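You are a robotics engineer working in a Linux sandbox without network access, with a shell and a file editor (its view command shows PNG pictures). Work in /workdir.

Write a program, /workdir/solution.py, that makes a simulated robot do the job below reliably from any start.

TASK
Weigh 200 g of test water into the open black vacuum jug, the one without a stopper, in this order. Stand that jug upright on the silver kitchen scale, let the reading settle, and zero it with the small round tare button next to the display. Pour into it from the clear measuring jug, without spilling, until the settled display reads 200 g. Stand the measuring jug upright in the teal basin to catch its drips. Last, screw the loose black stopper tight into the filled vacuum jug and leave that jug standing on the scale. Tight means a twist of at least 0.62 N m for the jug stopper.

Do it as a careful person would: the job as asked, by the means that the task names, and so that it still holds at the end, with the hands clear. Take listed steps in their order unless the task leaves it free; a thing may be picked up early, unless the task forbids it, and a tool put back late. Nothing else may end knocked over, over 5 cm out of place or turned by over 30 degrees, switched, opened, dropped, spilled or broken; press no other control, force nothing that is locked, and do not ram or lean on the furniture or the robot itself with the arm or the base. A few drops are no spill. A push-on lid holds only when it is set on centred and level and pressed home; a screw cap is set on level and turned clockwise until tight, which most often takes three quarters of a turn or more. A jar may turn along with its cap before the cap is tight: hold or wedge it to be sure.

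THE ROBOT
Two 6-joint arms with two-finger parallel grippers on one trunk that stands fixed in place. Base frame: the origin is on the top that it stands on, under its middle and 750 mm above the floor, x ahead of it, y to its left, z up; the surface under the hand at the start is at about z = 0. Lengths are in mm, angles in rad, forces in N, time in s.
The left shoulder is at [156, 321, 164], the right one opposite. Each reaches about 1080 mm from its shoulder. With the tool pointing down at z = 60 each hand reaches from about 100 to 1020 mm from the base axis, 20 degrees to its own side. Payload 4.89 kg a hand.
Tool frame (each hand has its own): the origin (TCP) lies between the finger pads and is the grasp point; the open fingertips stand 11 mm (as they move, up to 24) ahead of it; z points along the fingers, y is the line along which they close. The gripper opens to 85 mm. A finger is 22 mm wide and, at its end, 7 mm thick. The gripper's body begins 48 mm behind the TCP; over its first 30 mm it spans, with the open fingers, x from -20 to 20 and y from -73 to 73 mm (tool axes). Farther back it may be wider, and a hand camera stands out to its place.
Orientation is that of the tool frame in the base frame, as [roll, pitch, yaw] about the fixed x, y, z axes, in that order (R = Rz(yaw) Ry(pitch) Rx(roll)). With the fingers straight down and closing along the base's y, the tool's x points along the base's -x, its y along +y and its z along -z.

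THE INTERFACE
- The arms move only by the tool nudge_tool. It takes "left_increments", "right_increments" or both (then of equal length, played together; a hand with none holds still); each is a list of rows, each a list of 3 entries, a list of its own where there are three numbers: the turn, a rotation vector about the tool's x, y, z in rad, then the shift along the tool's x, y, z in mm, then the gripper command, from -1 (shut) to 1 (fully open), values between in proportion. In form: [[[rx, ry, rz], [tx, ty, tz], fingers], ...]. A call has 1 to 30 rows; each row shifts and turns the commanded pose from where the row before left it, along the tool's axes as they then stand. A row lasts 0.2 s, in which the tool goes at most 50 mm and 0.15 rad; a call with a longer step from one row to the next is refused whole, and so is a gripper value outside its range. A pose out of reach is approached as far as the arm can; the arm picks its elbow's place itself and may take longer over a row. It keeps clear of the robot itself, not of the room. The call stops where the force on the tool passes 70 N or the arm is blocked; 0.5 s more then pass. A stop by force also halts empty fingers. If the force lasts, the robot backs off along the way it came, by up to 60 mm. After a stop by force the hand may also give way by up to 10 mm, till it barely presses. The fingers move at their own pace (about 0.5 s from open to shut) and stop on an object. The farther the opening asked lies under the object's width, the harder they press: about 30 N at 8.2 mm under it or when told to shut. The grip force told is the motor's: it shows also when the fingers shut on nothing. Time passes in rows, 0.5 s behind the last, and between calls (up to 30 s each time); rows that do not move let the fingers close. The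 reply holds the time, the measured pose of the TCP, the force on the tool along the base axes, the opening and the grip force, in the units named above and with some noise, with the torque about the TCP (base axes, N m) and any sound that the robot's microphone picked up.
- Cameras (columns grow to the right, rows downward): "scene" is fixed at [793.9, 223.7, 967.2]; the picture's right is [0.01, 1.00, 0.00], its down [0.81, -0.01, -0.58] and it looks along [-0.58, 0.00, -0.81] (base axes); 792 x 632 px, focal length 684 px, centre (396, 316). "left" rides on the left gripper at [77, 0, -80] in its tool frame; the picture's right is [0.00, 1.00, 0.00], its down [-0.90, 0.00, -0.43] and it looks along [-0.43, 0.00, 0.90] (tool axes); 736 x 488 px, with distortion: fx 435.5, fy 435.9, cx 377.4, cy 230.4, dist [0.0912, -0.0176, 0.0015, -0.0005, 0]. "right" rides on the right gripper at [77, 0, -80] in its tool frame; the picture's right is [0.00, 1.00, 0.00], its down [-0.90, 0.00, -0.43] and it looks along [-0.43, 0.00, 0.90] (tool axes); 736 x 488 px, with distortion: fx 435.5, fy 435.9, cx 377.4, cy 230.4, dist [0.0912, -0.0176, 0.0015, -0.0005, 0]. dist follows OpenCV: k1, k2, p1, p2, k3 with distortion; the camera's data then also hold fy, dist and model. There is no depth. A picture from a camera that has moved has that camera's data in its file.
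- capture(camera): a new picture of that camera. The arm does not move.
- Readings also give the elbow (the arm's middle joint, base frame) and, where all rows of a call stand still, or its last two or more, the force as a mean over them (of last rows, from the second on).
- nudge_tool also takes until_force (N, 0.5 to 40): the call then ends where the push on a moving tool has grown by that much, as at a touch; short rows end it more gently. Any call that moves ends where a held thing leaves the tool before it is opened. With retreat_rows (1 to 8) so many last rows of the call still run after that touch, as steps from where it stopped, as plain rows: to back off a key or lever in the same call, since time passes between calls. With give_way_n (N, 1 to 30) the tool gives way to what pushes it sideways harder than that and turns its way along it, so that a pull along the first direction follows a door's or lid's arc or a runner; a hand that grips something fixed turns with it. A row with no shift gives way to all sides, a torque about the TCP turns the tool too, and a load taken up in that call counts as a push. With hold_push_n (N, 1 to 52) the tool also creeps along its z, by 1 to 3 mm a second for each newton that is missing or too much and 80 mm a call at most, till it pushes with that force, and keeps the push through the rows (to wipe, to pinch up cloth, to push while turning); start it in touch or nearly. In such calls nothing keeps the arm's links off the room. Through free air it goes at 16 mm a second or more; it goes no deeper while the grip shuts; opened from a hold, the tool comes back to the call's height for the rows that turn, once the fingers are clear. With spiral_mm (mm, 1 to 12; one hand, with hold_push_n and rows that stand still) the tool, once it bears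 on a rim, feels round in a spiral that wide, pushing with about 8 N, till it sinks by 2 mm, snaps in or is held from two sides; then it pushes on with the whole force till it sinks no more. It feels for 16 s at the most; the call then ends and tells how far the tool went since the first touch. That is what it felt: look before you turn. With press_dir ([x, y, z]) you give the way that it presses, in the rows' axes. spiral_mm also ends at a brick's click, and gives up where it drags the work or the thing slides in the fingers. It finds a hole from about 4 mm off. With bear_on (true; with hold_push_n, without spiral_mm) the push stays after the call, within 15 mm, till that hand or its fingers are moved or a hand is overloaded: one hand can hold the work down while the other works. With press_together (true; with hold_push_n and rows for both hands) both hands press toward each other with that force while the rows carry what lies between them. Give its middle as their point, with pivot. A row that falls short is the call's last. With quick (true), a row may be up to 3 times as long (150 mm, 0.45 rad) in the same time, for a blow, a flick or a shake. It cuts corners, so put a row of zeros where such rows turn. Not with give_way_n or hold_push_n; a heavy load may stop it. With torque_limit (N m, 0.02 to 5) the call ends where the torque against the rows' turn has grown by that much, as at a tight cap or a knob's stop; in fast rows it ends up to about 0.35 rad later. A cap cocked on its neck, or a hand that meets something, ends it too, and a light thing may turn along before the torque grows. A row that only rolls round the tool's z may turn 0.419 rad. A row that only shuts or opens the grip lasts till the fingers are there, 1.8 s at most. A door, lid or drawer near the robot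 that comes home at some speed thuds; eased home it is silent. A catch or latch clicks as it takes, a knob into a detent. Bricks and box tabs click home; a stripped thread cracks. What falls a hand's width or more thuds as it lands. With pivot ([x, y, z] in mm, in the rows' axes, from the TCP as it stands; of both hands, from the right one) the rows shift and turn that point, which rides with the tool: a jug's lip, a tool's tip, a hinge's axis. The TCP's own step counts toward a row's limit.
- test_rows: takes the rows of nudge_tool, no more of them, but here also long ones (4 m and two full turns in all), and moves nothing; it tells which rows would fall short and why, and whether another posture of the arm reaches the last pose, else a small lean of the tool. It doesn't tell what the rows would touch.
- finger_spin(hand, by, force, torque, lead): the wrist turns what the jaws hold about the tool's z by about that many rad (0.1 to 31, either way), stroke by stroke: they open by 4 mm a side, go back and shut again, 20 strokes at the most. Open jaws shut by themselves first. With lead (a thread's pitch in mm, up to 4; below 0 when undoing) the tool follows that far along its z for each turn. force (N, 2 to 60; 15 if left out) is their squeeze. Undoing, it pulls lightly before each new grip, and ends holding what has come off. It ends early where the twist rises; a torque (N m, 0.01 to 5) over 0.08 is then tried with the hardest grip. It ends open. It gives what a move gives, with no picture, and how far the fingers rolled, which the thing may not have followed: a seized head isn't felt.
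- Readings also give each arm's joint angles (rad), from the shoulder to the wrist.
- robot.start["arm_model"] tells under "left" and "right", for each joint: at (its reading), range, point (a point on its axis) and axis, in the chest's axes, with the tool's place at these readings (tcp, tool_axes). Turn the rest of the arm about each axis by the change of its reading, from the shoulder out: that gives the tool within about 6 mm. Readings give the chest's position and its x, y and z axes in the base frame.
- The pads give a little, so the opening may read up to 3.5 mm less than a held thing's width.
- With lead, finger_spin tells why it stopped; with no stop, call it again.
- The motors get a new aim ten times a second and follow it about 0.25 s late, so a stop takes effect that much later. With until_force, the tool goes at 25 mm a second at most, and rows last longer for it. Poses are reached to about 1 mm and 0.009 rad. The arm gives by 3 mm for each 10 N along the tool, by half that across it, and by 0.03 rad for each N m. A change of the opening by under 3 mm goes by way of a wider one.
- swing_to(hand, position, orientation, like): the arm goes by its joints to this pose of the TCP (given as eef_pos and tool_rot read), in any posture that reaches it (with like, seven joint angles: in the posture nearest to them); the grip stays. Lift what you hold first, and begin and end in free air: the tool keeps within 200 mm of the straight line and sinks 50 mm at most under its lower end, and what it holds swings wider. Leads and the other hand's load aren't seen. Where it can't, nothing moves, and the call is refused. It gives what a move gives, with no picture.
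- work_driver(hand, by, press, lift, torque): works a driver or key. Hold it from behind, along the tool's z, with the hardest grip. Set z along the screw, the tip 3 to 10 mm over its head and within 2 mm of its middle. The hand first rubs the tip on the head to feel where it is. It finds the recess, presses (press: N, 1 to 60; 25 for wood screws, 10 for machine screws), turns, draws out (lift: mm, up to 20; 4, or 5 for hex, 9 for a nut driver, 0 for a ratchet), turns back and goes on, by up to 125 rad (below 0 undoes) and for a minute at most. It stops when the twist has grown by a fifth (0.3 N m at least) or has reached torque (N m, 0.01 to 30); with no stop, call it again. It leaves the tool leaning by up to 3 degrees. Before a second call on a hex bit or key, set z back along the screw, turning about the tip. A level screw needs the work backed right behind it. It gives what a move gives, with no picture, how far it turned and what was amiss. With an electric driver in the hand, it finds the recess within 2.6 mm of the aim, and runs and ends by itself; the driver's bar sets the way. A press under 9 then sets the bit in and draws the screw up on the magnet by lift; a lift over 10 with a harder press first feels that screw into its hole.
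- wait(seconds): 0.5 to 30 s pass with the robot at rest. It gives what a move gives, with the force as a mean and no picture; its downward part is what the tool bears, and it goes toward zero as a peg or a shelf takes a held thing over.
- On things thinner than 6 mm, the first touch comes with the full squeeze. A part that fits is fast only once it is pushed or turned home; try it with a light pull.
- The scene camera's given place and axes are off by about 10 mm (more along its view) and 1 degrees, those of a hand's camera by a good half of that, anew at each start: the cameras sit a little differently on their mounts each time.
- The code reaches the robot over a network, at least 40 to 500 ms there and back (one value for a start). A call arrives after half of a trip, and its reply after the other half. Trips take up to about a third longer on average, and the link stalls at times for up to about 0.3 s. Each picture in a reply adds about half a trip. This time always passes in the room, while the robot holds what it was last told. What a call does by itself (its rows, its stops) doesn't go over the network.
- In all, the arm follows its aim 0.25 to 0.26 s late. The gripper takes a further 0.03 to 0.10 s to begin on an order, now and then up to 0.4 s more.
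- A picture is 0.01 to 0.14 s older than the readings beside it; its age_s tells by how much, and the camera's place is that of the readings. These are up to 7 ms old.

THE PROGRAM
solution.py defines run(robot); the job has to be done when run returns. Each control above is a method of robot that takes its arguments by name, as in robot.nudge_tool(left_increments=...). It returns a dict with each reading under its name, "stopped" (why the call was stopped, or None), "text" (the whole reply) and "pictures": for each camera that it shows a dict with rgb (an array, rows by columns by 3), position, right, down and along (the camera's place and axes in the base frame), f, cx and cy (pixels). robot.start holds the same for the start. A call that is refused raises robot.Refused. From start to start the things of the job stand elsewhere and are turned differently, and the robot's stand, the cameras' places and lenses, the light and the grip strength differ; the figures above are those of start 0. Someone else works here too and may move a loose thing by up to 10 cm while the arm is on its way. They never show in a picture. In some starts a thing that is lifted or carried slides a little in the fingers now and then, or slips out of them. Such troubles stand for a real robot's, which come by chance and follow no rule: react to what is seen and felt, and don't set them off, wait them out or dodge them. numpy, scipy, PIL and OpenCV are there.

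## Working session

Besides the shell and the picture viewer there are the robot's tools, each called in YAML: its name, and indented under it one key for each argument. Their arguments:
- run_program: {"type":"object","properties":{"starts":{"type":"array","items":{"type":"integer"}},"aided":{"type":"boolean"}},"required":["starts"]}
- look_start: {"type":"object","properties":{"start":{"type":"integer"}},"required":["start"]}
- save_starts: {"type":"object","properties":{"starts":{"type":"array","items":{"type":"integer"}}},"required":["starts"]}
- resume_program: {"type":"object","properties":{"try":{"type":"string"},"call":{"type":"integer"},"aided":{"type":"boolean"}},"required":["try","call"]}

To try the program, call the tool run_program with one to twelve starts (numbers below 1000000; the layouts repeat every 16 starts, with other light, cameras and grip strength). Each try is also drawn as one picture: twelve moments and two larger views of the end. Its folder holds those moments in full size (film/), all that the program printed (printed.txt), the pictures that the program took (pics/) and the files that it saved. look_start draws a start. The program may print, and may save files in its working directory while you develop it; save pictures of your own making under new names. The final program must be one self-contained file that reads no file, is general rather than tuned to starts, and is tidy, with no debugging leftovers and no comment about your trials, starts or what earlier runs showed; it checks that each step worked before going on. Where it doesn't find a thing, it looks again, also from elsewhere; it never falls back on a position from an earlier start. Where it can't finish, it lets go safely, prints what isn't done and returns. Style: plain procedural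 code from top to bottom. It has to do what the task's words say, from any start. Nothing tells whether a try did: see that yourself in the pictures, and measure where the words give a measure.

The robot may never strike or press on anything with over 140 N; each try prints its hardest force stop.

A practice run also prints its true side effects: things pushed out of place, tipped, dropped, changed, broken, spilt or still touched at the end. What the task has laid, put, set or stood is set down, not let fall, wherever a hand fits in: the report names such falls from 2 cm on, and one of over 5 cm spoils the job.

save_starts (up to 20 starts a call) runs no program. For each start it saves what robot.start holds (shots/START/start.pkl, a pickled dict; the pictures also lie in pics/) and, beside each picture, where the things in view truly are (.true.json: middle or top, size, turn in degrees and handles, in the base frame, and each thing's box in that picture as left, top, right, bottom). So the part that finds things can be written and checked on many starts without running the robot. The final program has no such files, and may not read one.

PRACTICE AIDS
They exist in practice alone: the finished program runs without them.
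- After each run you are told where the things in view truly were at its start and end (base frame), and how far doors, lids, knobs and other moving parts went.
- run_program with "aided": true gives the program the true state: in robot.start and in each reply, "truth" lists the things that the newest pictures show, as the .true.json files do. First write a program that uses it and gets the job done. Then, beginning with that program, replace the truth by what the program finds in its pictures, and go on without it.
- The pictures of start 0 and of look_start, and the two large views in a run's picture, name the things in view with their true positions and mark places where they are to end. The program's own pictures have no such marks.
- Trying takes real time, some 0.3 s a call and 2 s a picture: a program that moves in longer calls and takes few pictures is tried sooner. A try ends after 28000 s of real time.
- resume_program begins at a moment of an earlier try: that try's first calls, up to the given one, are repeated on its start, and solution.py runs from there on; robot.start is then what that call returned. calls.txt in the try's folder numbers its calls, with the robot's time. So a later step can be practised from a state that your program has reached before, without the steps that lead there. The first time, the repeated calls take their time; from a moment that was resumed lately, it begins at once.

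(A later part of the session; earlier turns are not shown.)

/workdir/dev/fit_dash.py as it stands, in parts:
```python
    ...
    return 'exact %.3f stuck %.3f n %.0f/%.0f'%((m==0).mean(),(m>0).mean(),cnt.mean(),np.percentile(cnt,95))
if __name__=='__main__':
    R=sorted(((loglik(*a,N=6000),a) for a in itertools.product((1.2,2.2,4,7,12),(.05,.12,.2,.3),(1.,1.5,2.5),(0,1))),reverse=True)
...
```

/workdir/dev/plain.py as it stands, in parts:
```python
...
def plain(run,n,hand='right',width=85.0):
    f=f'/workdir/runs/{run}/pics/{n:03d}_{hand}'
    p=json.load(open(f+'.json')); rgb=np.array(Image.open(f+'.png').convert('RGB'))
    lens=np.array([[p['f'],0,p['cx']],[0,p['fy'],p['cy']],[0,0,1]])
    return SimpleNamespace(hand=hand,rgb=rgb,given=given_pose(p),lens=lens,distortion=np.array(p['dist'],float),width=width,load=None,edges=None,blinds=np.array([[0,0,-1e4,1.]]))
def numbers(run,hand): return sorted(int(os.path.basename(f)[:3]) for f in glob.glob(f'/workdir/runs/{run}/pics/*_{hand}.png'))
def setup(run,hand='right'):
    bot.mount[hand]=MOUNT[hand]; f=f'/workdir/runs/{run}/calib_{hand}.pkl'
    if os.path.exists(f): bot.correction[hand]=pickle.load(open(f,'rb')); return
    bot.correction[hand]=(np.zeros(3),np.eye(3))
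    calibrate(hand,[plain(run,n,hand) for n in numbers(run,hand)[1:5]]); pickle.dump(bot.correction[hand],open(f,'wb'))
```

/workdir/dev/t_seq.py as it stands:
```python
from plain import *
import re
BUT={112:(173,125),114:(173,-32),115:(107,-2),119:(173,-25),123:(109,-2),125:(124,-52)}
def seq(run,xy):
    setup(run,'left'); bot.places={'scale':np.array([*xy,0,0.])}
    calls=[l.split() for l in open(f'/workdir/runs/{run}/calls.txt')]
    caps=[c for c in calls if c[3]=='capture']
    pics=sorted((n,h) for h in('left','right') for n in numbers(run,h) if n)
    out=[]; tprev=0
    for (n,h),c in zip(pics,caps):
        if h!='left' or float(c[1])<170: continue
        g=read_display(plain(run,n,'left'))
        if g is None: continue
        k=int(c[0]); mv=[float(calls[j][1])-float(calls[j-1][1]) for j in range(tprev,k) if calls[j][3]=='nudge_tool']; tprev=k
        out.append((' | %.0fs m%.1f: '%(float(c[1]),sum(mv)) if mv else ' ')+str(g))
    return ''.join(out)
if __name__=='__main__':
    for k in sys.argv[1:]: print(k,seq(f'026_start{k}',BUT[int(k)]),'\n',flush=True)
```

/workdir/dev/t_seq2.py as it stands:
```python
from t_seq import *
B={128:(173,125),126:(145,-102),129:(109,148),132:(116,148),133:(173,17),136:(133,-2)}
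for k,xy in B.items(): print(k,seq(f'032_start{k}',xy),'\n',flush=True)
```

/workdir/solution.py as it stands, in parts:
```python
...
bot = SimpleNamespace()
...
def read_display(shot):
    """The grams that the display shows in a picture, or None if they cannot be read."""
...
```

```bash
cd /workdir; cat src/c_job.py
```

```text
# ---------------------------------------------------------------- taking and setting down

def load_at(name, grasp, place=ORIGIN):
    """A thing as the load of a hand that grasps it at its place."""
    return SimpleNamespace(name=name, pose=compose(inverse(grasp), frame(place)))


def holding(load, pose):
    """The tool's pose that brings its load into a pose."""
    return compose(pose, inverse(load.pose))


def close_in(hand, pose):
    """The last stretch towards a thing, on which nothing may be touched."""
    if feel(hand, pose, 6, 8):
        raise Setback(f"the {hand} fingers met something on their way")
    trim(hand, pose)


def grip(hand, name, narrowest, widest):
    if not narrowest < set_fingers(hand, SHUT) < widest:
        raise Setback(f"the fingers did not get hold of the {WORDS[name]}")


def release(hand, distance=70.0):
    """Open the fingers and draw them back."""
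    bot.load[hand] = None
    set_fingers(hand, OPEN if width(hand) > 40 else HANDLE_OPENING)
    move(hand, backed_off(bot.aim[hand], distance), speed=25)


def seen_slide(hand):
    """How far a load has moved in the fingers; nothing if it cannot be made out."""
    try:
        return check_load(hand)
    except Setback:
        return 0.0


def landing(load, place):
    """The tool's pose in which its load touches down. A measuring jug that has swung far lands on its foot's edge."""
    edge = np.array([-MEASURE_FOOT, 0, 0])
    swing = turn([0, -radians(max(0, 180 - tilt_of(load.pose) - STEEPEST_LEAN)), 0])
    return holding(load, compose(frame(place), (edge - swing @ edge, swing)))


def touch_down(hand, place):
    """Lower the load from over its place until something bears it."""
    goal = landing(bot.load[hand], place)
    above = raised(goal, max(bot.aim[hand][0][2] - goal[0][2], 12))
    move(hand, above, speed=12, spin_speed=0.04)
    trim(hand, above)
    if not feel(hand, raised(goal, 10), 5.5, 8):
        feel(hand, raised(goal, -18), 5.5, 2)


def roll_upright(hand):
    """Roll the measuring jug from the edge of its foot onto the foot, under a light push. It turns between the pads."""
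    for _ in range(3):
        pose, (position, rotation) = compose(measured(hand), bot.load[hand].pose), bot.aim[hand]
        if tilt_of(pose) < 3:
            return
        axis = unit(np.cross(pose[1][:, 2], UP))
        lever = pose[1] @ MEASURE_HINGE - MEASURE_FOOT * np.cross(pose[1][:, 2], axis)
        angles = radians(np.arange(0, tilt_of(pose), 0.4))
        follow(hand, [(position + turn(axis * angle) @ lever - lever, rotation) for angle in angles],
               hold_push_n=LIGHT_PUSH, press_dir=(-UP @ rotation).tolist())
        move(hand, raised(bot.aim[hand], 0.3 * LIGHT_PUSH))
        check_load(hand)


def set_down(hand, place, slack=14.0):
    """Stand the load at its place and let go, if it stands upright and within the slack of the right height."""
    load = bot.load[hand]
    touch_down(hand, place)
    if load.name == "measure":
        landings = 1
        while seen_slide(hand) > 20 and landings < TRIES:
            move(hand, raised(bot.aim[hand], 25), speed=10)
            touch_down(hand, place)
            landings += 1
        roll_upright(hand)
    stance = compose(measured(hand), load.pose)
    if abs(stance[0][2] - place[2]) > slack or tilt_of(stance) > 15:
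        move(hand, raised(bot.aim[hand], 20), speed=10)
        raise Setback(f"the {WORDS[load.name]} did not come to stand where it should")
    bot.places[load.name] = np.r_[stance[0][:2], place[2:]]
    release(hand)


def clear_hand(hand):
    """Put back whatever the hand carries, let go and withdraw."""
    wait(0.5)
    bot.aim[hand], load = measured(hand), bot.load[hand]
    if load and width(hand) > 5:
        if load.name == "measure":
            seen_slide(hand)
        above = raised(landing(load, bot.places[load.name]), 60 if load.name == "measure" else 35)
        if np.linalg.norm(above[0][:2] - bot.aim[hand][0][:2]) > 15:
            travel(hand, above, least=-15.0, **CARRYING)
        set_down(hand, bot.places[load.name], np.inf)
    elif bot.aim[hand][0][2] < 260:
        release(hand)
    bot.load[hand] = None
    set_fingers(hand, OPEN)
    travel(hand, (REST[hand], tool_axes(pi)), least=-15.0)


def clear_hands():
    """Clear the empty hand first. A hand that is hemmed in tries again after the other."""
    waiting = sorted(REST, key=lambda hand: bool(bot.load[hand]))
    for hand in waiting * 2:
        if hand in waiting:
            with suppress(Setback, bot.robot.Refused):
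                clear_hand(hand)
                waiting.remove(hand)
    for hand in waiting:
        print(f"The {hand} hand could not withdraw.")


# ---------------------------------------------------------------- finding everything

def survey():
    """Look the bench over with both hands, calibrate their cameras on it and find the things."""
    for hand in REST:
        get_ready(hand)
    shots = []
    for skew in (0, 25):
        for hand in ("right", "left"):
            shots += overview(hand, skew)
            rest(hand)
            calibrate(hand, [shot for shot in shots if shot.hand == hand])
        missing = [name for name in WORDS if not locate(name, shots) and name != "stack"]
        if not missing:
            x, y = bot.places["jug"][:2]
            if x > EQUIPMENT[0] - JUG_SPOUT:
                # The equipment can only begin beyond a jug that stands in line with it.
                bot.corner[1] = max(EQUIPMENT[1], y + 70)
            return
    raise Setback(f"the {WORDS[missing[0]]} is not to be seen")


def look_again():
    """After a setback, see where everything stands now."""
    shots = []
    for hand in ("right", "left"):
        shots += overview(hand)
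        rest(hand)
    for name in ("scale", "jug", "measure", "basin", "stopper", "stack"):
        if shots and name in bot.places and bot.places[name][2] < JUG_TOP / 2 and not locate(name, shots, FAR):
            locate(name, shots)


# ---------------------------------------------------------------- the vacuum jug onto the scale

def jug_grips():
    """Poses, in the jug's frame, that take it by the collar with the fingers clear of spout and handle."""
    collar = JUG_TOP * UP
    yield from ((collar, tool_axes(side)) for side in (pi, 0.0))
    for lean, skew, end in product(radians([12, 20]), radians([0, -35, 35]), (pi, 0.0)):
        yield from ((collar, tool_axes(side + skew, lean, end + skew)) for side in (pi, 0.0))


def jug_way(load, stance, goal, lift, aside, laps, turn_first):
    """A way that carries the jug upright and low over the bench to above its goal: straight, or by a point aside."""
    first, last = (holding(load, frame(np.r_[place[:2], lift, place[3]])) for place in (place_of(stance), goal))
    across = np.cross(UP, last[0] - first[0]) / max(np.linalg.norm(last[0] - first[0]), 1.0)
    middle = (first[0] + last[0]) / 2 + aside * across, (last if turn_first else first)[1]
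    return route([first, last] if turn_first is None else [first, middle, last], laps, speed=25)


def plan_jug_move(hand, stance, goal):
    """The grip on the jug, the goal for it and the kind of way there that leave most room."""
    room, carry_room, points = obstacles(["jug"]), obstacles(["jug", "scale"]), surface("jug")
    body = cKDTree(carried(stance, points[points[:, 2] < 180]))

    def room_for(relative, pose):
        reach = [compose(pose, raised(relative, height)) for height in (50, 25, 0)]
        return min(room_at(hand, reach, room), room_at(hand, reach, body) + 8 if pose is stance else np.inf)

    def rate(plan):
        relative, end, kind, fixed = plan
        load = load_at("jug", relative)
        return min(fixed, room_at(hand, jug_way(load, stance, end, *kind), carry_room, load))

    goals = [goal + (0, 0, 0, angle) for angle in radians([0, -12, 12])]
    ends = [(relative, end, min(room_for(relative, stance), room_for(relative, frame(end))))
            for relative in jug_grips() for end in goals]
    ends = sorted(ends, key=lambda entry: -min(entry[2], 15))[:12]
    kinds = [(lift, aside, laps, turn_first) for lift in (PAN[2] + 22, 75) for laps in (0, 1)
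             for aside, turn_first in [(0, None), *product((0, 60, -60, 110, -110), (False, True))]]
    return roomiest(((relative, end, kind, fixed) for kind in kinds for relative, end, fixed in ends), rate,
                    min(7.0, ends[0][2]))[:3]


def jug_goal():
    """The middle of the pan, a little away from the tare button, with the handle pointing ahead."""
    return np.r_[on_thing(bot.places["scale"], PAN + (5, 3, 0)), 0.0]


def stands_on_pan():
    off = bot.places["jug"] - jug_goal()
    return not bot.aslant and abs(off[2]) < 1 and np.linalg.norm(off[:2]) < 14 and abs(wrap(off[3])) < radians(22)


def stand_jug_on_scale():
    hand = "left"
    set_fingers(hand, OPEN)
    find(hand, "scale")
    find(hand, "jug")
    stance = bot.aslant or frame(bot.places["jug"])
    watched = try_travel("right", looking("right", WATCH, [on_thing(bot.places["scale"], PAN)]))
    relative, goal, kind = plan_jug_move(hand, stance, jug_goal())
    travel(hand, compose(stance, raised(relative, 50)))
    stance = bot.aslant or frame(confirm(hand, "jug"))
    trim(hand, compose(stance, raised(relative, 50)))
    close_in(hand, compose(stance, relative))
    grip(hand, "jug", 75, 82)
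    bot.load[hand], bot.aslant = load_at("jug", relative), None
    way = jug_way(bot.load[hand], stance, goal, *kind)
    move(hand, way[0], speed=12)
    if weight(hand) < 2:
        raise Setback("the vacuum jug did not come up")
    go(hand, way)
    if watched:
        confirm("right", "scale", 8)
        with suppress(Setback):
            for _ in range(2):
                if not check_load(hand, ignore=10):
                    break
                move(hand, raised(holding(bot.load[hand], frame(goal)), 20), speed=8, spin_speed=0.03)
    grams = weight(hand) / 0.00981
    set_down(hand, goal)
    confirm(hand, "jug", NEARBY)
    if not stands_on_pan():
        raise Setback("the vacuum jug does not stand in the middle of the scale")
    rest("right")
    face_display()
    if not bot.tare_pressed and abs(settled_grams() - grams) > 60:
        raise Setback("the scale does not bear the whole weight of the vacuum jug")


# ---------------------------------------------------------------- the tare button

def tare_press(away, lean, lean_to, skew):
    """The pose in which the shut fingers just touch the button, leaning away from the jug."""
    tip = on_thing(bot.places["scale"], BUTTON) - 5.5 * heading(away + lean_to)
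    return backed_off((tip, tool_axes(away + skew, lean, away + lean_to)), fingertip(SHUT))


def tare_approach(press):
    """Down past the jug, and the last stretch along the fingers."""
    return [raised(backed_off(press, 40), height) for height in (190, 150, 110, 70, 35, 0)] + [press]


def zero_scale():
    hand = "left"
    set_fingers(hand, SHUT)
    away = np.arctan2(*(bot.places["scale"] - bot.places["jug"])[1::-1])
    room = obstacles(["scale"])
    manner = roomiest(product(radians([12, 9, 15]), radians([0, 25, 50, 75, -20]), radians([-20, 0, 20, -40])),
                      lambda option: room_at(hand, tare_approach(tare_press(away, *option)), room, other=NOTHING))
    above, *_, near, _ = tare_approach(tare_press(away, *manner))
    rest("right", taken_up(hand, [bot.aim[hand], above, near]))
    travel(hand, above)
    move(hand, near, speed=30)
    confirm(hand, "scale")
    press = tare_press(away, *manner)
    trim(hand, backed_off(press, 40))
    close_in(hand, backed_off(press, 8))
    wait(1.5)
    bot.tare_pressed = True
    feel(hand, backed_off(press, -8), 5, 1.5)
    go(hand, route([bot.aim[hand], near, above], speed=30))
    set_fingers(hand, OPEN)
    face_display()
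    if settled_grams() != 0:
        raise Setback("the display does not show zero")


# ---------------------------------------------------------------- pouring

def measure_grasp(measure):
    """The pads on the handle's top bar and the fingertips against the wall, which keeps the jug from sagging."""
    return on_thing(measure, (77, 0, 122)), tool_axes(measure[3] + pi, radians(35), measure[3])


def measure_pinch(measure):
    """The pads on the handle's top bar and the wrist over the jug, so that the arm hardly moves as the jug turns."""
    return on_thing(measure, (86, 0, 133)), tool_axes(measure[3] + pi, radians(20), measure[3] + pi)


def find_measure():
    facing = np.degrees(bot.places["measure"][3]) + 180
    sides = (facing + side for side in (-110, -60, 0, 60, 110, 180))
    return find("right", "measure", sorted(sides, key=lambda side: -cos(radians(side))))


def turn_measure():
    """If the arm has no room behind the handle, slide the measuring jug round where it stands."""
    hand = "right"
    measure, room = bot.places["measure"], obstacles(["measure"])

    def arc(start, angle):
        shares = (1 - cos(np.linspace(0, pi, int(abs(angle) / 0.035) + 2))) / 2
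        return [raised(measure_pinch(start + (0, 0, 0, share * angle)), 1) for share in shares]

    def rate(angle):
        grasp = measure_grasp(measure + (0, 0, 0, angle))
        return min(room_at(hand, [backed_off(grasp, 75), grasp, raised(grasp, 130)], room),
                   room_at(hand, arc(measure, angle)[::4], room, load_at("measure", measure_pinch(measure), measure))
                   if angle else np.inf)

    angle = roomiest(radians([0, 30, -30, 50, -50, 70, -70, 90, -90, 110, -110]), rate, 12)
    if angle:
        if try_travel(hand, (on_thing(measure, (30, 0, 310)), tool_axes(measure[3] + pi))):
            measure = confirm(hand, "measure")
        travel(hand, raised(measure_pinch(measure), 90))
        trim(hand, raised(measure_pinch(measure), 40))
        close_in(hand, measure_pinch(measure))
        grip(hand, "measure", 18, 25)
        go(hand, arc(measure, angle))
        bot.places["measure"] = measure + (0, 0, 0, angle)
        release(hand)


def take_measure():
    hand = "right"
    travel(hand, backed_off(measure_grasp(bot.places["measure"]), 75))
    grasp = measure_grasp(confirm(hand, "measure"))
    trim(hand, backed_off(grasp, 75))
    close_in(hand, backed_off(grasp, 12))
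    measure = confirm(hand, "measure", 4)
    grasp = measure_grasp(measure)
    set_fingers(hand, 30)
    move(hand, (grasp[0] - 3 * heading(measure[3]), grasp[1]), speed=4)
    grip(hand, "measure", 18, 25)
    bot.load[hand] = load_at("measure", grasp, measure)
    move(hand, raised(bot.aim[hand], 18), speed=5)
    if weight(hand) < 1.5:
        raise Setback("the measuring jug did not come up")
    if check_load(hand) > 20:
        raise Setback("the measuring jug hangs askew in the fingers")


def pouring_pose(load, towards, tilt):
    """The tool's pose for a tilt of the measuring jug, in degrees. The lip is over the mouth before water can flow."""
    ahead = np.interp(tilt, [0, 25, 45], [-100, -52, 4])
    above = np.interp(tilt, [0, 45, 52, 60, 70], [75, 42, 30, 22, 16])
    lip = bot.places["jug"][:3] + (JUG_TOP + above) * UP + ahead * heading(towards)
    rotation = turn(heading(towards + pi / 2) * radians(tilt)) @ turn(UP * (towards + pi))
    return holding(load, (lip - rotation @ MEASURE_LIP, rotation))


def tip_to(tilt, degrees_a_row=1.2, back_after=None):
    """Ease the measuring jug to a tilt; if a number of rows is given, stay there for so long and come back."""
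    shares = (1 - cos(np.linspace(0, pi, int(1.6 * abs(tilt - bot.tilt) / degrees_a_row) + 2))) / 2
    poses = [pouring_pose(bot.load["right"], bot.towards, bot.tilt + share * (tilt - bot.tilt)) for share in shares]
    if back_after is None:
        bot.tilt = tilt
    else:
        poses += poses[-1:] * back_after + poses[-2::-1]
    go("right", poses[1:])


def re_aim():
    """If the measuring jug has slid in the fingers, bring its lip back over the mouth, a little short of running."""
    if check_load("right", 0, SLIDE):
        # If it has sagged bit by bit, the brink has already been raised to make up for that.
        sag = bot.tilt - tilt_of(compose(bot.aim["right"], bot.load["right"].pose))
        bot.brink -= np.clip(sag, 1, 3)
        bot.tilt = min(bot.tilt, bot.brink)
        move("right", pouring_pose(bot.load["right"], bot.towards, bot.tilt), speed=8, spin_speed=0.03)


def watch_stream():
    """Watch the display until the water runs slowly. Tells the grams still missing, or 0 if they are about to come."""
    missing, rise = TARGET_GRAMS - grams_shown(), np.inf
    while missing > 3 and rise > missing / 10:
        wait(0.5)
        rise = missing - (TARGET_GRAMS - grams_shown())
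        missing -= rise
        if missing <= 2 * rise + 1:
            return 0
    return missing


def stream(missing):
    """Tip further in steps that shrink with what is missing, until only the last grams are."""
    for _ in range(40):
        if missing <= LAST_GRAMS or bot.brink > STEEPEST_TILT:
            return
        re_aim()
        bot.brink += np.clip(0.6 * missing / GRAMS_A_DEGREE, 0.25, 2.5)
        tip_to(bot.brink, 0.6)
        missing = watch_stream()


def dose():
    """Pour most of the water in a stream and the rest in ever shorter dashes, letting the display settle after each."""
    missing, dry_dashes = TARGET_GRAMS - settled_grams(), 0
    for _ in range(100):
        if missing <= 0:
            return
        if bot.brink > STEEPEST_TILT:
            break
        if missing > LAST_GRAMS:
            stream(missing)
            bot.brink -= 0.2
            tip_to(bot.brink - 5)
        else:
            re_aim()
            tip_to(bot.brink, back_after=min(2 * missing - 2, 8))
        before, missing = missing, TARGET_GRAMS - settled_grams()
        dry_dashes = 0 if missing < before else dry_dashes + 1
        if before - missing < before / 3:
            bot.brink += min((0.1 + 0.02 * dry_dashes) * min(missing, 2.5), 0.7)
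    raise Setback(f"the display does not rise above {TARGET_GRAMS - missing} g")


def pour():
    hand = "right"
    rest("left")
    set_fingers(hand, HANDLE_OPENING)
    find_measure()
    turn_measure()
    measure, tilts = bot.places["measure"], np.arange(READY_TILT, 76, 5)
    load, room = load_at("measure", measure_grasp(measure), measure), obstacles(["measure"])
    bot.towards = roomiest(radians([90, 105, 75, 120, 60]), lambda a: room_at(
        hand, [pouring_pose(load, a, tilt) for tilt in tilts], room, load, NOTHING), 10)
    face_display(np.vstack([taken_up(hand, [pouring_pose(load, bot.towards, tilt) for tilt in tilts[::3]], load),
                            taken_up(hand, [raised(measure_grasp(measure), height) for height in (0, 130)])]))
    if settled_grams() >= TARGET_GRAMS:
        return
    take_measure()
    move(hand, raised(bot.aim[hand], 130), speed=20)
    bot.tilt = READY_TILT
    travel(hand, pouring_pose(bot.load[hand], bot.towards, bot.tilt), **CARRYING)
    for _ in range(TRIES):
        check_load(hand)
        confirm("left", "scale")
        confirm("left", "jug")
        trim(hand, pouring_pose(bot.load[hand], bot.towards, bot.tilt))
        try:
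            bot.brink = max(DRY_TILT, bot.brink - 1)
            tip_to(max(DRY_TILT, bot.brink - 5), 2.6)
            trim(hand, bot.aim[hand])
            dose()
        finally:
            if width(hand) > 5:
                tip_to(min(bot.tilt, DRY_TILT), 2.0)
                tip_to(READY_TILT, 2.6)
        grams = settled_grams()
        if grams > TARGET_GRAMS:
            print(f"The display reads {grams} g.")
        if grams >= TARGET_GRAMS:
            return
    raise Setback(f"the display keeps falling below {TARGET_GRAMS} g")


# ---------------------------------------------------------------- the measuring jug into the basin

def place_in_basin(angle):
    return np.r_[bot.places["basin"][:3] + BASIN_FLOOR * UP - 12 * heading(angle), angle]


def stand_measure_in_basin():
    hand = "right"
    if not bot.load[hand]:
        find(hand, "basin")
        if np.linalg.norm((find_measure() - bot.places["basin"])[:2]) < 30:
            return
        set_fingers(hand, HANDLE_OPENING)
        turn_measure()
        take_measure()
        move(hand, raised(bot.aim[hand], 100), speed=20)
    check_load(hand)
    load, room = bot.load[hand], obstacles(["basin"])
    for _ in range(TRIES):
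        basin = bot.places["basin"]
        angle = roomiest(radians([-90, -70, -110, -50, -130, -30]), lambda a: room_at(
            hand, [raised(landing(load, place_in_basin(a)), height) for height in (110, 55, 0)], room))
        travel(hand, raised(landing(load, place_in_basin(angle)), 110), **CARRYING)
        if not locate("basin", [look(hand)], FAR):
            raise Setback("the basin is no longer where it was")
        if np.linalg.norm(bot.places["basin"] - basin) < 8:
            break
    check_load(hand, 0)
    set_down(hand, place_in_basin(angle))
    measure = confirm(hand, "measure", 12)
    if np.linalg.norm((measure - bot.places["basin"])[:2]) > 30:
        raise Setback("the measuring jug does not stand in the basin")


# ---------------------------------------------------------------- the stopper

def stopper_grasp(place):
    """The grasp on the stopper's rim, with the camera on the side to which the place is headed."""
    return place[:3] + STOPPER_GRIP * UP, tool_axes(place[3])


def in_mouth(side, depth):
    """The stopper's place when it is so deep in the jug's mouth."""
    return np.r_[bot.places["jug"][:3] + (JUG_TOP - depth) * UP, side]


def stopper_depth(hand):
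    return bot.places["jug"][2] + JUG_TOP - compose(measured(hand), bot.load[hand].pose)[0][2]


def take_stopper():
    hand = "right"
    stopper = find(hand, "stopper", (0, 50, -50, 90, -90))
    room = obstacles(["stopper"])
    side = roomiest(radians([180, 210, 150, 240, 120, 270, 90, 60, 300]), lambda a: room_at(
        hand, [raised(stopper_grasp(np.r_[stopper[:3], a]), height) for height in (240, 180, 120, 60, 30, 0)], room))
    travel(hand, raised(stopper_grasp(np.r_[stopper[:3], side]), 240))
    move(hand, raised(bot.aim[hand], -190))
    stopper = np.r_[confirm(hand, "stopper")[:3], side]
    grasp = stopper_grasp(stopper)
    trim(hand, raised(grasp, 50))
    close_in(hand, grasp)
    grip(hand, "stopper", 67, 74)
    bot.places["stopper"], bot.load[hand] = stopper, load_at("stopper", grasp, stopper)
    move(hand, raised(grasp, 240), speed=20)
    if width(hand) < 60:
        raise Setback("the stopper did not come up")


def insert_stopper():
    """Set the stopper level into the mouth, down onto the thread."""
    hand = "right"
    set_fingers(hand, OPEN)
    rest(hand)
    rest("left", taken_up(hand, [stopper_grasp(in_mouth(radians(270), depth)) for depth in (0, -90)]))
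    find(hand, "jug", (90, 130, 45, 0, 180))
    take_stopper()
    load, room = bot.load[hand], obstacles(["jug"])

    def at_depth(side, depth):
        return holding(load, frame(in_mouth(side, depth)))

    side = roomiest(radians([270, 240, 300, 210, 180]),
                    lambda a: room_at(hand, [at_depth(a, -50), at_depth(a, 12)], room))
    travel(hand, at_depth(side, -50))
    for _ in range(2):
        confirm(hand, "jug")
        move(hand, at_depth(side, -6), speed=15)
        trim(hand, at_depth(side, -6), 0.5)
        if feel(hand, at_depth(side, 20), 6, 1.5) and stopper_depth(hand) > 7:
            bot.places["stopper"] = in_mouth(side, stopper_depth(hand))
            release(hand, 50)
            return
        move(hand, at_depth(side, -50), speed=15)
    raise Setback("the stopper does not go into the mouth")


def hold_handle(other):
    """The right hand keeps the vacuum jug from turning."""
    hand = "right"
    jug, room = bot.places["jug"], obstacles(["jug"])
    options = [(on_thing(jug, (95, 0, 152)), tool_axes(jug[3], radians(lean), jug[3])) for lean in (40, 46, 34, 52)]
    grasp = roomiest(options, lambda pose: room_at(hand, [backed_off(pose, d) for d in (70, 35, 0)], room, other=other))
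    travel(hand, backed_off(grasp, 70))
    set_fingers(hand, HANDLE_OPENING)
    trim(hand, backed_off(grasp, 70))
    close_in(hand, grasp)
    grip(hand, "jug", 12, 30)


def twist():
    """The torque with which the stopper resists being turned clockwise."""
    return float(reading("left", "torque")[2])


def twist_on(angle):
    """Turn the stopper clockwise under a light push. Tells whether the final torque stopped that."""
    hand = "left"
    position, rotation = bot.aim[hand]
    axis = compose(bot.aim[hand], bot.load[hand].pose)[0]
    spins = [turn(-angle * k / 10 * UP) for k in range(1, 11)]
    poses = [(axis + spin @ (position - axis), spin @ rotation) for spin in spins]
    why = follow(hand, poses, hold_push_n=LIGHT_PUSH, torque_limit=max(0.1, FINAL_TORQUE - twist()))
    if why and "torque" not in why:
        raise Setback(f"the stopper could not be turned ({why})")
    stopped = bool(why) or twist() > FINAL_TORQUE - 0.1
    bot.screwed += 0 if stopped else angle
    return stopped


def screw_stroke(angle):
    """One stroke of the wrist. Tells whether the stopper has come tight, which a second, slow twist must bear out."""
    while angle >= 0.64:
        angle -= 0.64
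        if twist_on(0.64):
            angle -= 0.3
            if twist_on(0.3):
                return True
    return False


def screw_stopper_tight():
    hand = "left"
    set_fingers(hand, OPEN)
    room, last = obstacles(["jug", "stopper"]), bot.places["jug"][3] + radians(60)
    depth = in_mouth(0, 0)[2] - bot.places["stopper"][2]

    def stroke(first):
        return [stopper_grasp(in_mouth(side, depth)) for side in np.linspace(first, last, 12)]

    first = roomiest(last + radians([230, 195, 160, 120]), lambda a: room_at(hand, stroke(a), room, other=NOTHING), 10)
    rest("right")
    travel(hand, raised(stopper_grasp(in_mouth(first, depth)), 50))
    hold_handle(taken_up(hand, stroke(first)))
    confirm(hand, "stopper", 10)
    for _ in range(5):
        close_in(hand, stopper_grasp(in_mouth(first, depth)))
        grip(hand, "stopper", 67, 74)
        bot.load[hand] = load_at("stopper", bot.aim[hand], in_mouth(first, depth))
        try:
            tight = screw_stroke(first - last)
            depth = stopper_depth(hand)
        finally:
            bot.places["stopper"] = in_mouth(first, depth)
            move(hand, raised(bot.aim[hand], 0.3 * LIGHT_PUSH))
            release(hand, 20)
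        if tight:
            break
        side = place_of(bot.aim[hand])[3]
        go(hand, [(bot.aim[hand][0], tool_axes(a)) for a in np.linspace(first - (first - side) % (2 * pi), first, 30)])
    else:
        raise Setback("the stopper does not come tight")
    if bot.screwed < pi / 2 and depth < 14:
        raise Setback("the stopper is stuck before it is home")
    release("right")
    move(hand, raised(bot.aim[hand], 60))
    rest("right")
    confirm(hand, "jug", 10)
    move(hand, raised(bot.aim[hand], 120))


# ---------------------------------------------------------------- the job

STEPS = [
    ("find the things", survey),
    ("stand the vacuum jug on the scale", stand_jug_on_scale),
    ("zero the scale", zero_scale),
    (f"pour {TARGET_GRAMS} g of water", pour),
    ("stand the measuring jug in the basin", stand_measure_in_basin),
    ("set the stopper into the vacuum jug", insert_stopper),
    ("screw the stopper tight", screw_stopper_tight),
]


def run(robot):
    connect(robot)
    for number, (words, step) in enumerate(STEPS):
        for attempt in range(TRIES):
            try:
                if attempt and number:
                    look_again()
                    if number > 1 and not stands_on_pan():
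                        stand_jug_on_scale()
                step()
                break
            except (Setback, robot.Refused) as trouble:
                print(f"Trying to {words}: {trouble}.")
                clear_hands()
        else:
            print("Not done: " + "; ".join(words for words, _ in STEPS[number:]) + ".")
            return
    print("The job is done.")
```

```bash
cd /workdir/dev; cat plain.py; cat > t_final.py <<'E'
"""contact sheet: last display picture of the pour + end view, for hookless runs"""
from plain import *
import cv2, re
from PIL import Image
def last_display(run,xy):
    setup(run,'left'); bot.places={'scale':np.array([*xy,0,0.])}
    best=None
    for n in sorted(numbers(run,'left'))[::-1]:
        if not n: continue
        s=plain(run,n,'left'); g=read_display(s)
        if g is not None and 150<g<225: return n,g,s
def sheet(batch,B,out):
    tiles=[]
    for k,xy in B.items():
        run=f'{batch}_start{k}'
        n,g,s=last_display(run,xy)
        im=np.array(Image.open(f'/workdir/runs/{run}/pics/{n:03d}_left.png').convert('RGB'))
        film=np.array(Image.open(f'/workdir/runs/{run}/film.png').convert('RGB'))[600:,60:580]
        a=cv2.resize(im,(600,400)); cv2.putText(a,f'{k} pic {n}',(5,25),0,.8,(255,255,0),2)
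        tiles.append(np.hstack([a,film])); print(k,n,g)
    for i in range(0,len(tiles),3): Image.fromarray(np.vstack(tiles[i:i+3])).save(f'{out}_{i//3}.png')
if __name__=='__main__':
    sheet('032',{128:(173,125),126:(145,-102),129:(109,148),132:(116,148),133:(173,17),136:(133,-2)},'/workdir/dev/final032')
E
timeout 500 python3 t_final.py; grep -n "FINAL_TORQUE =" ../solution.py
```

```text
"""shots from a run without hook"""
import sys; sys.path.insert(0,'/workdir/dev')
from vis import *
import json,glob,os
from PIL import Image
_s=load('023_start49','s0[12]*')
MOUNT={s.hand:s.mount for s in _s}
def plain(run,n,hand='right',width=85.0):
    f=f'/workdir/runs/{run}/pics/{n:03d}_{hand}'
    p=json.load(open(f+'.json')); rgb=np.array(Image.open(f+'.png').convert('RGB'))
    lens=np.array([[p['f'],0,p['cx']],[0,p['fy'],p['cy']],[0,0,1]])
    return SimpleNamespace(hand=hand,rgb=rgb,given=given_pose(p),lens=lens,distortion=np.array(p['dist'],float),width=width,load=None,edges=None,blinds=np.array([[0,0,-1e4,1.]]))
def numbers(run,hand): return sorted(int(os.path.basename(f)[:3]) for f in glob.glob(f'/workdir/runs/{run}/pics/*_{hand}.png'))
def setup(run,hand='right'):
    bot.mount[hand]=MOUNT[hand]; f=f'/workdir/runs/{run}/calib_{hand}.pkl'
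    if os.path.exists(f): bot.correction[hand]=pickle.load(open(f,'rb')); return
    bot.correction[hand]=(np.zeros(3),np.eye(3))
    calibrate(hand,[plain(run,n,hand) for n in numbers(run,hand)[1:5]]); pickle.dump(bot.correction[hand],open(f,'wb'))
128 508 200
126 399 200
129 499 200
132 362 200
133 393 200
136 383 200
22:FINAL_TORQUE = 0.85  # N m: with a margin over the 0.62 that counts as tight
```

View /workdir/dev/final032_0.png

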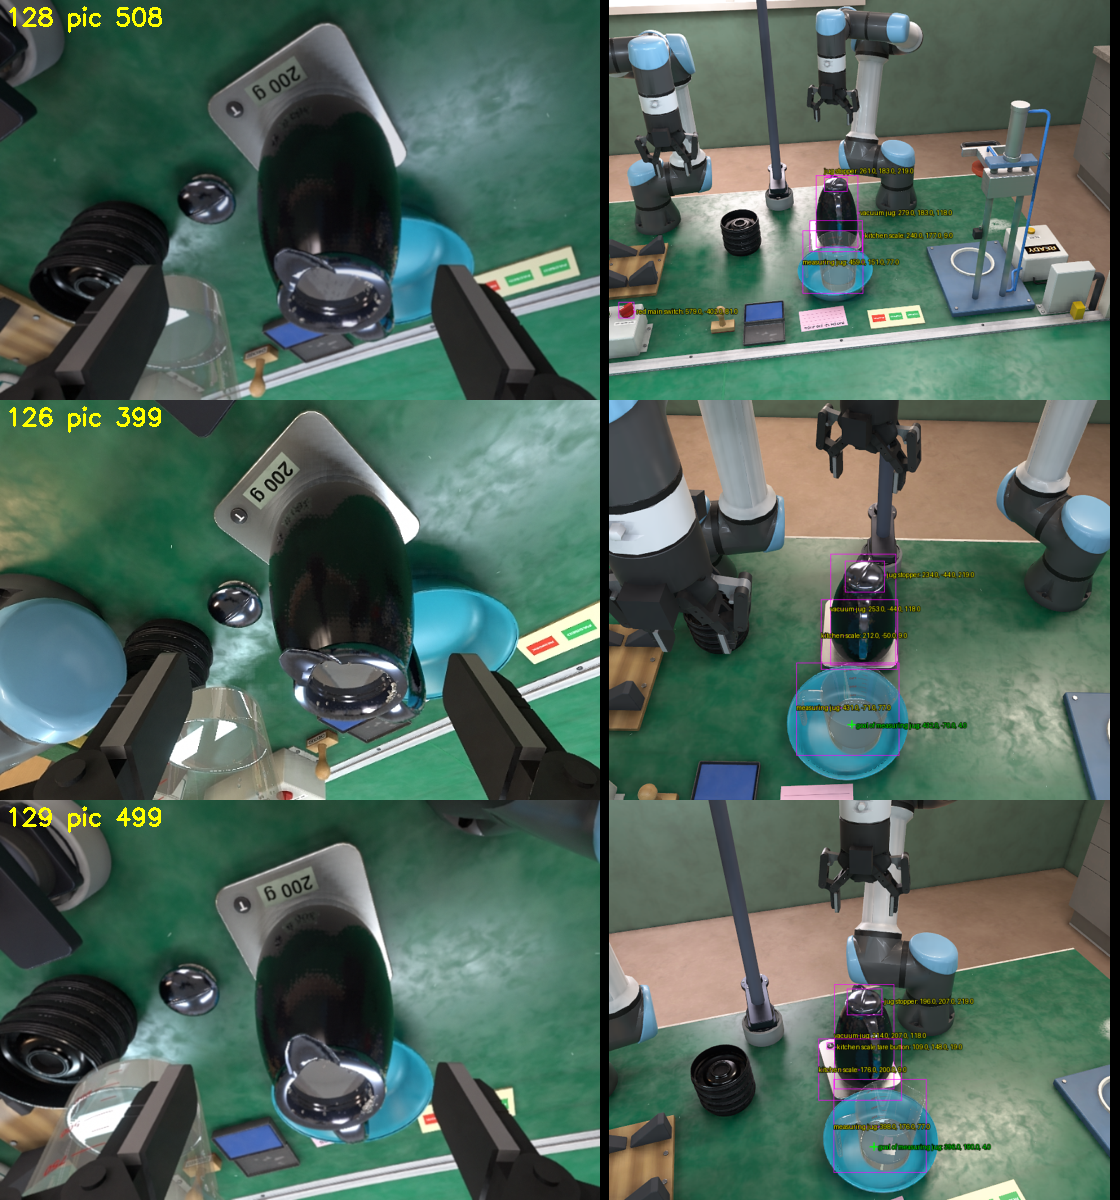

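View /workdir/dev/final032_1.png

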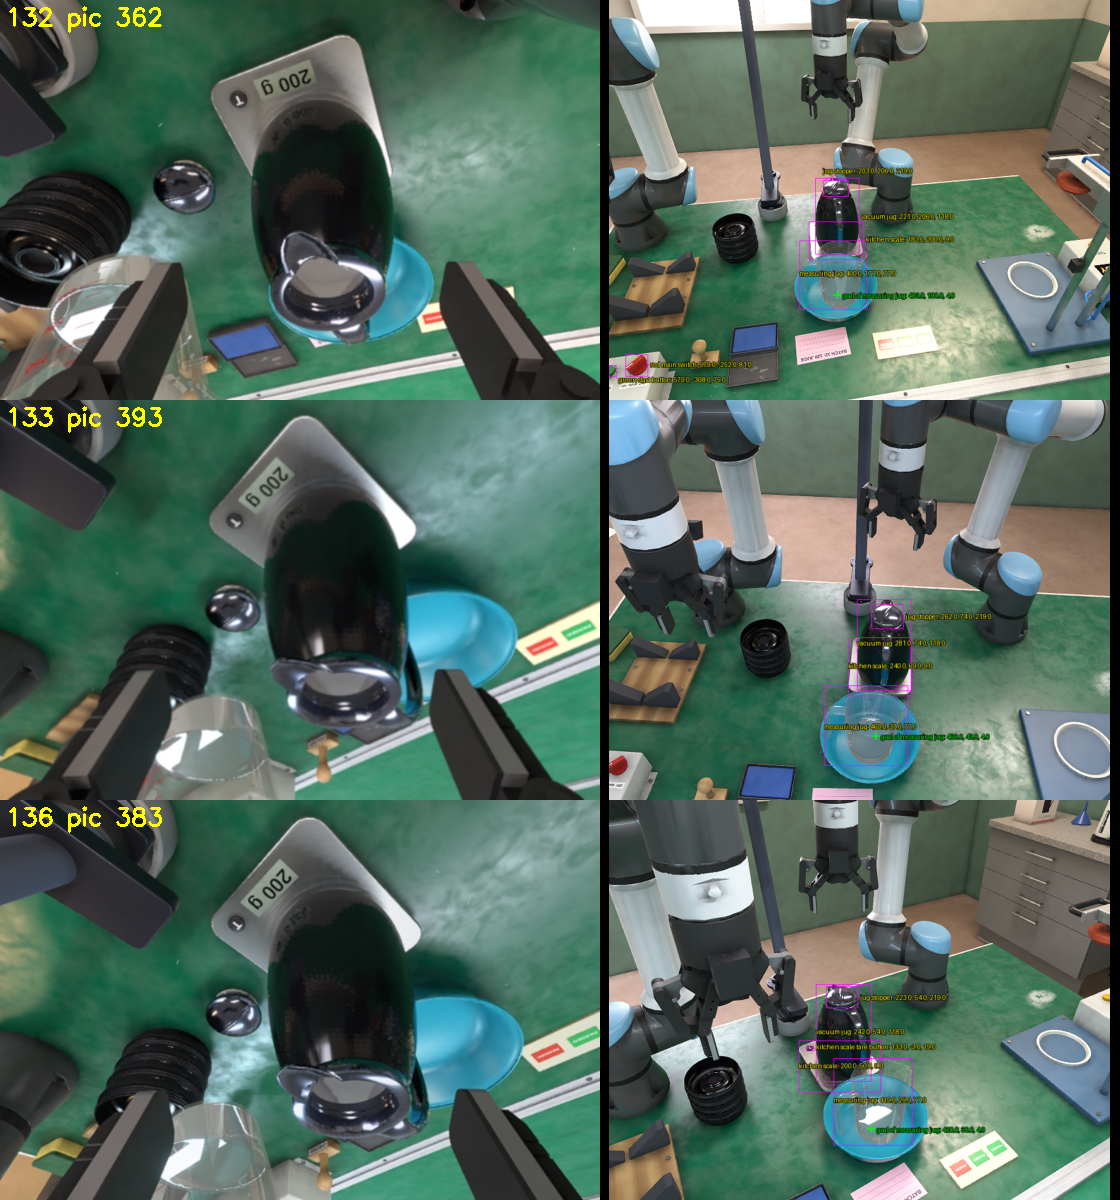

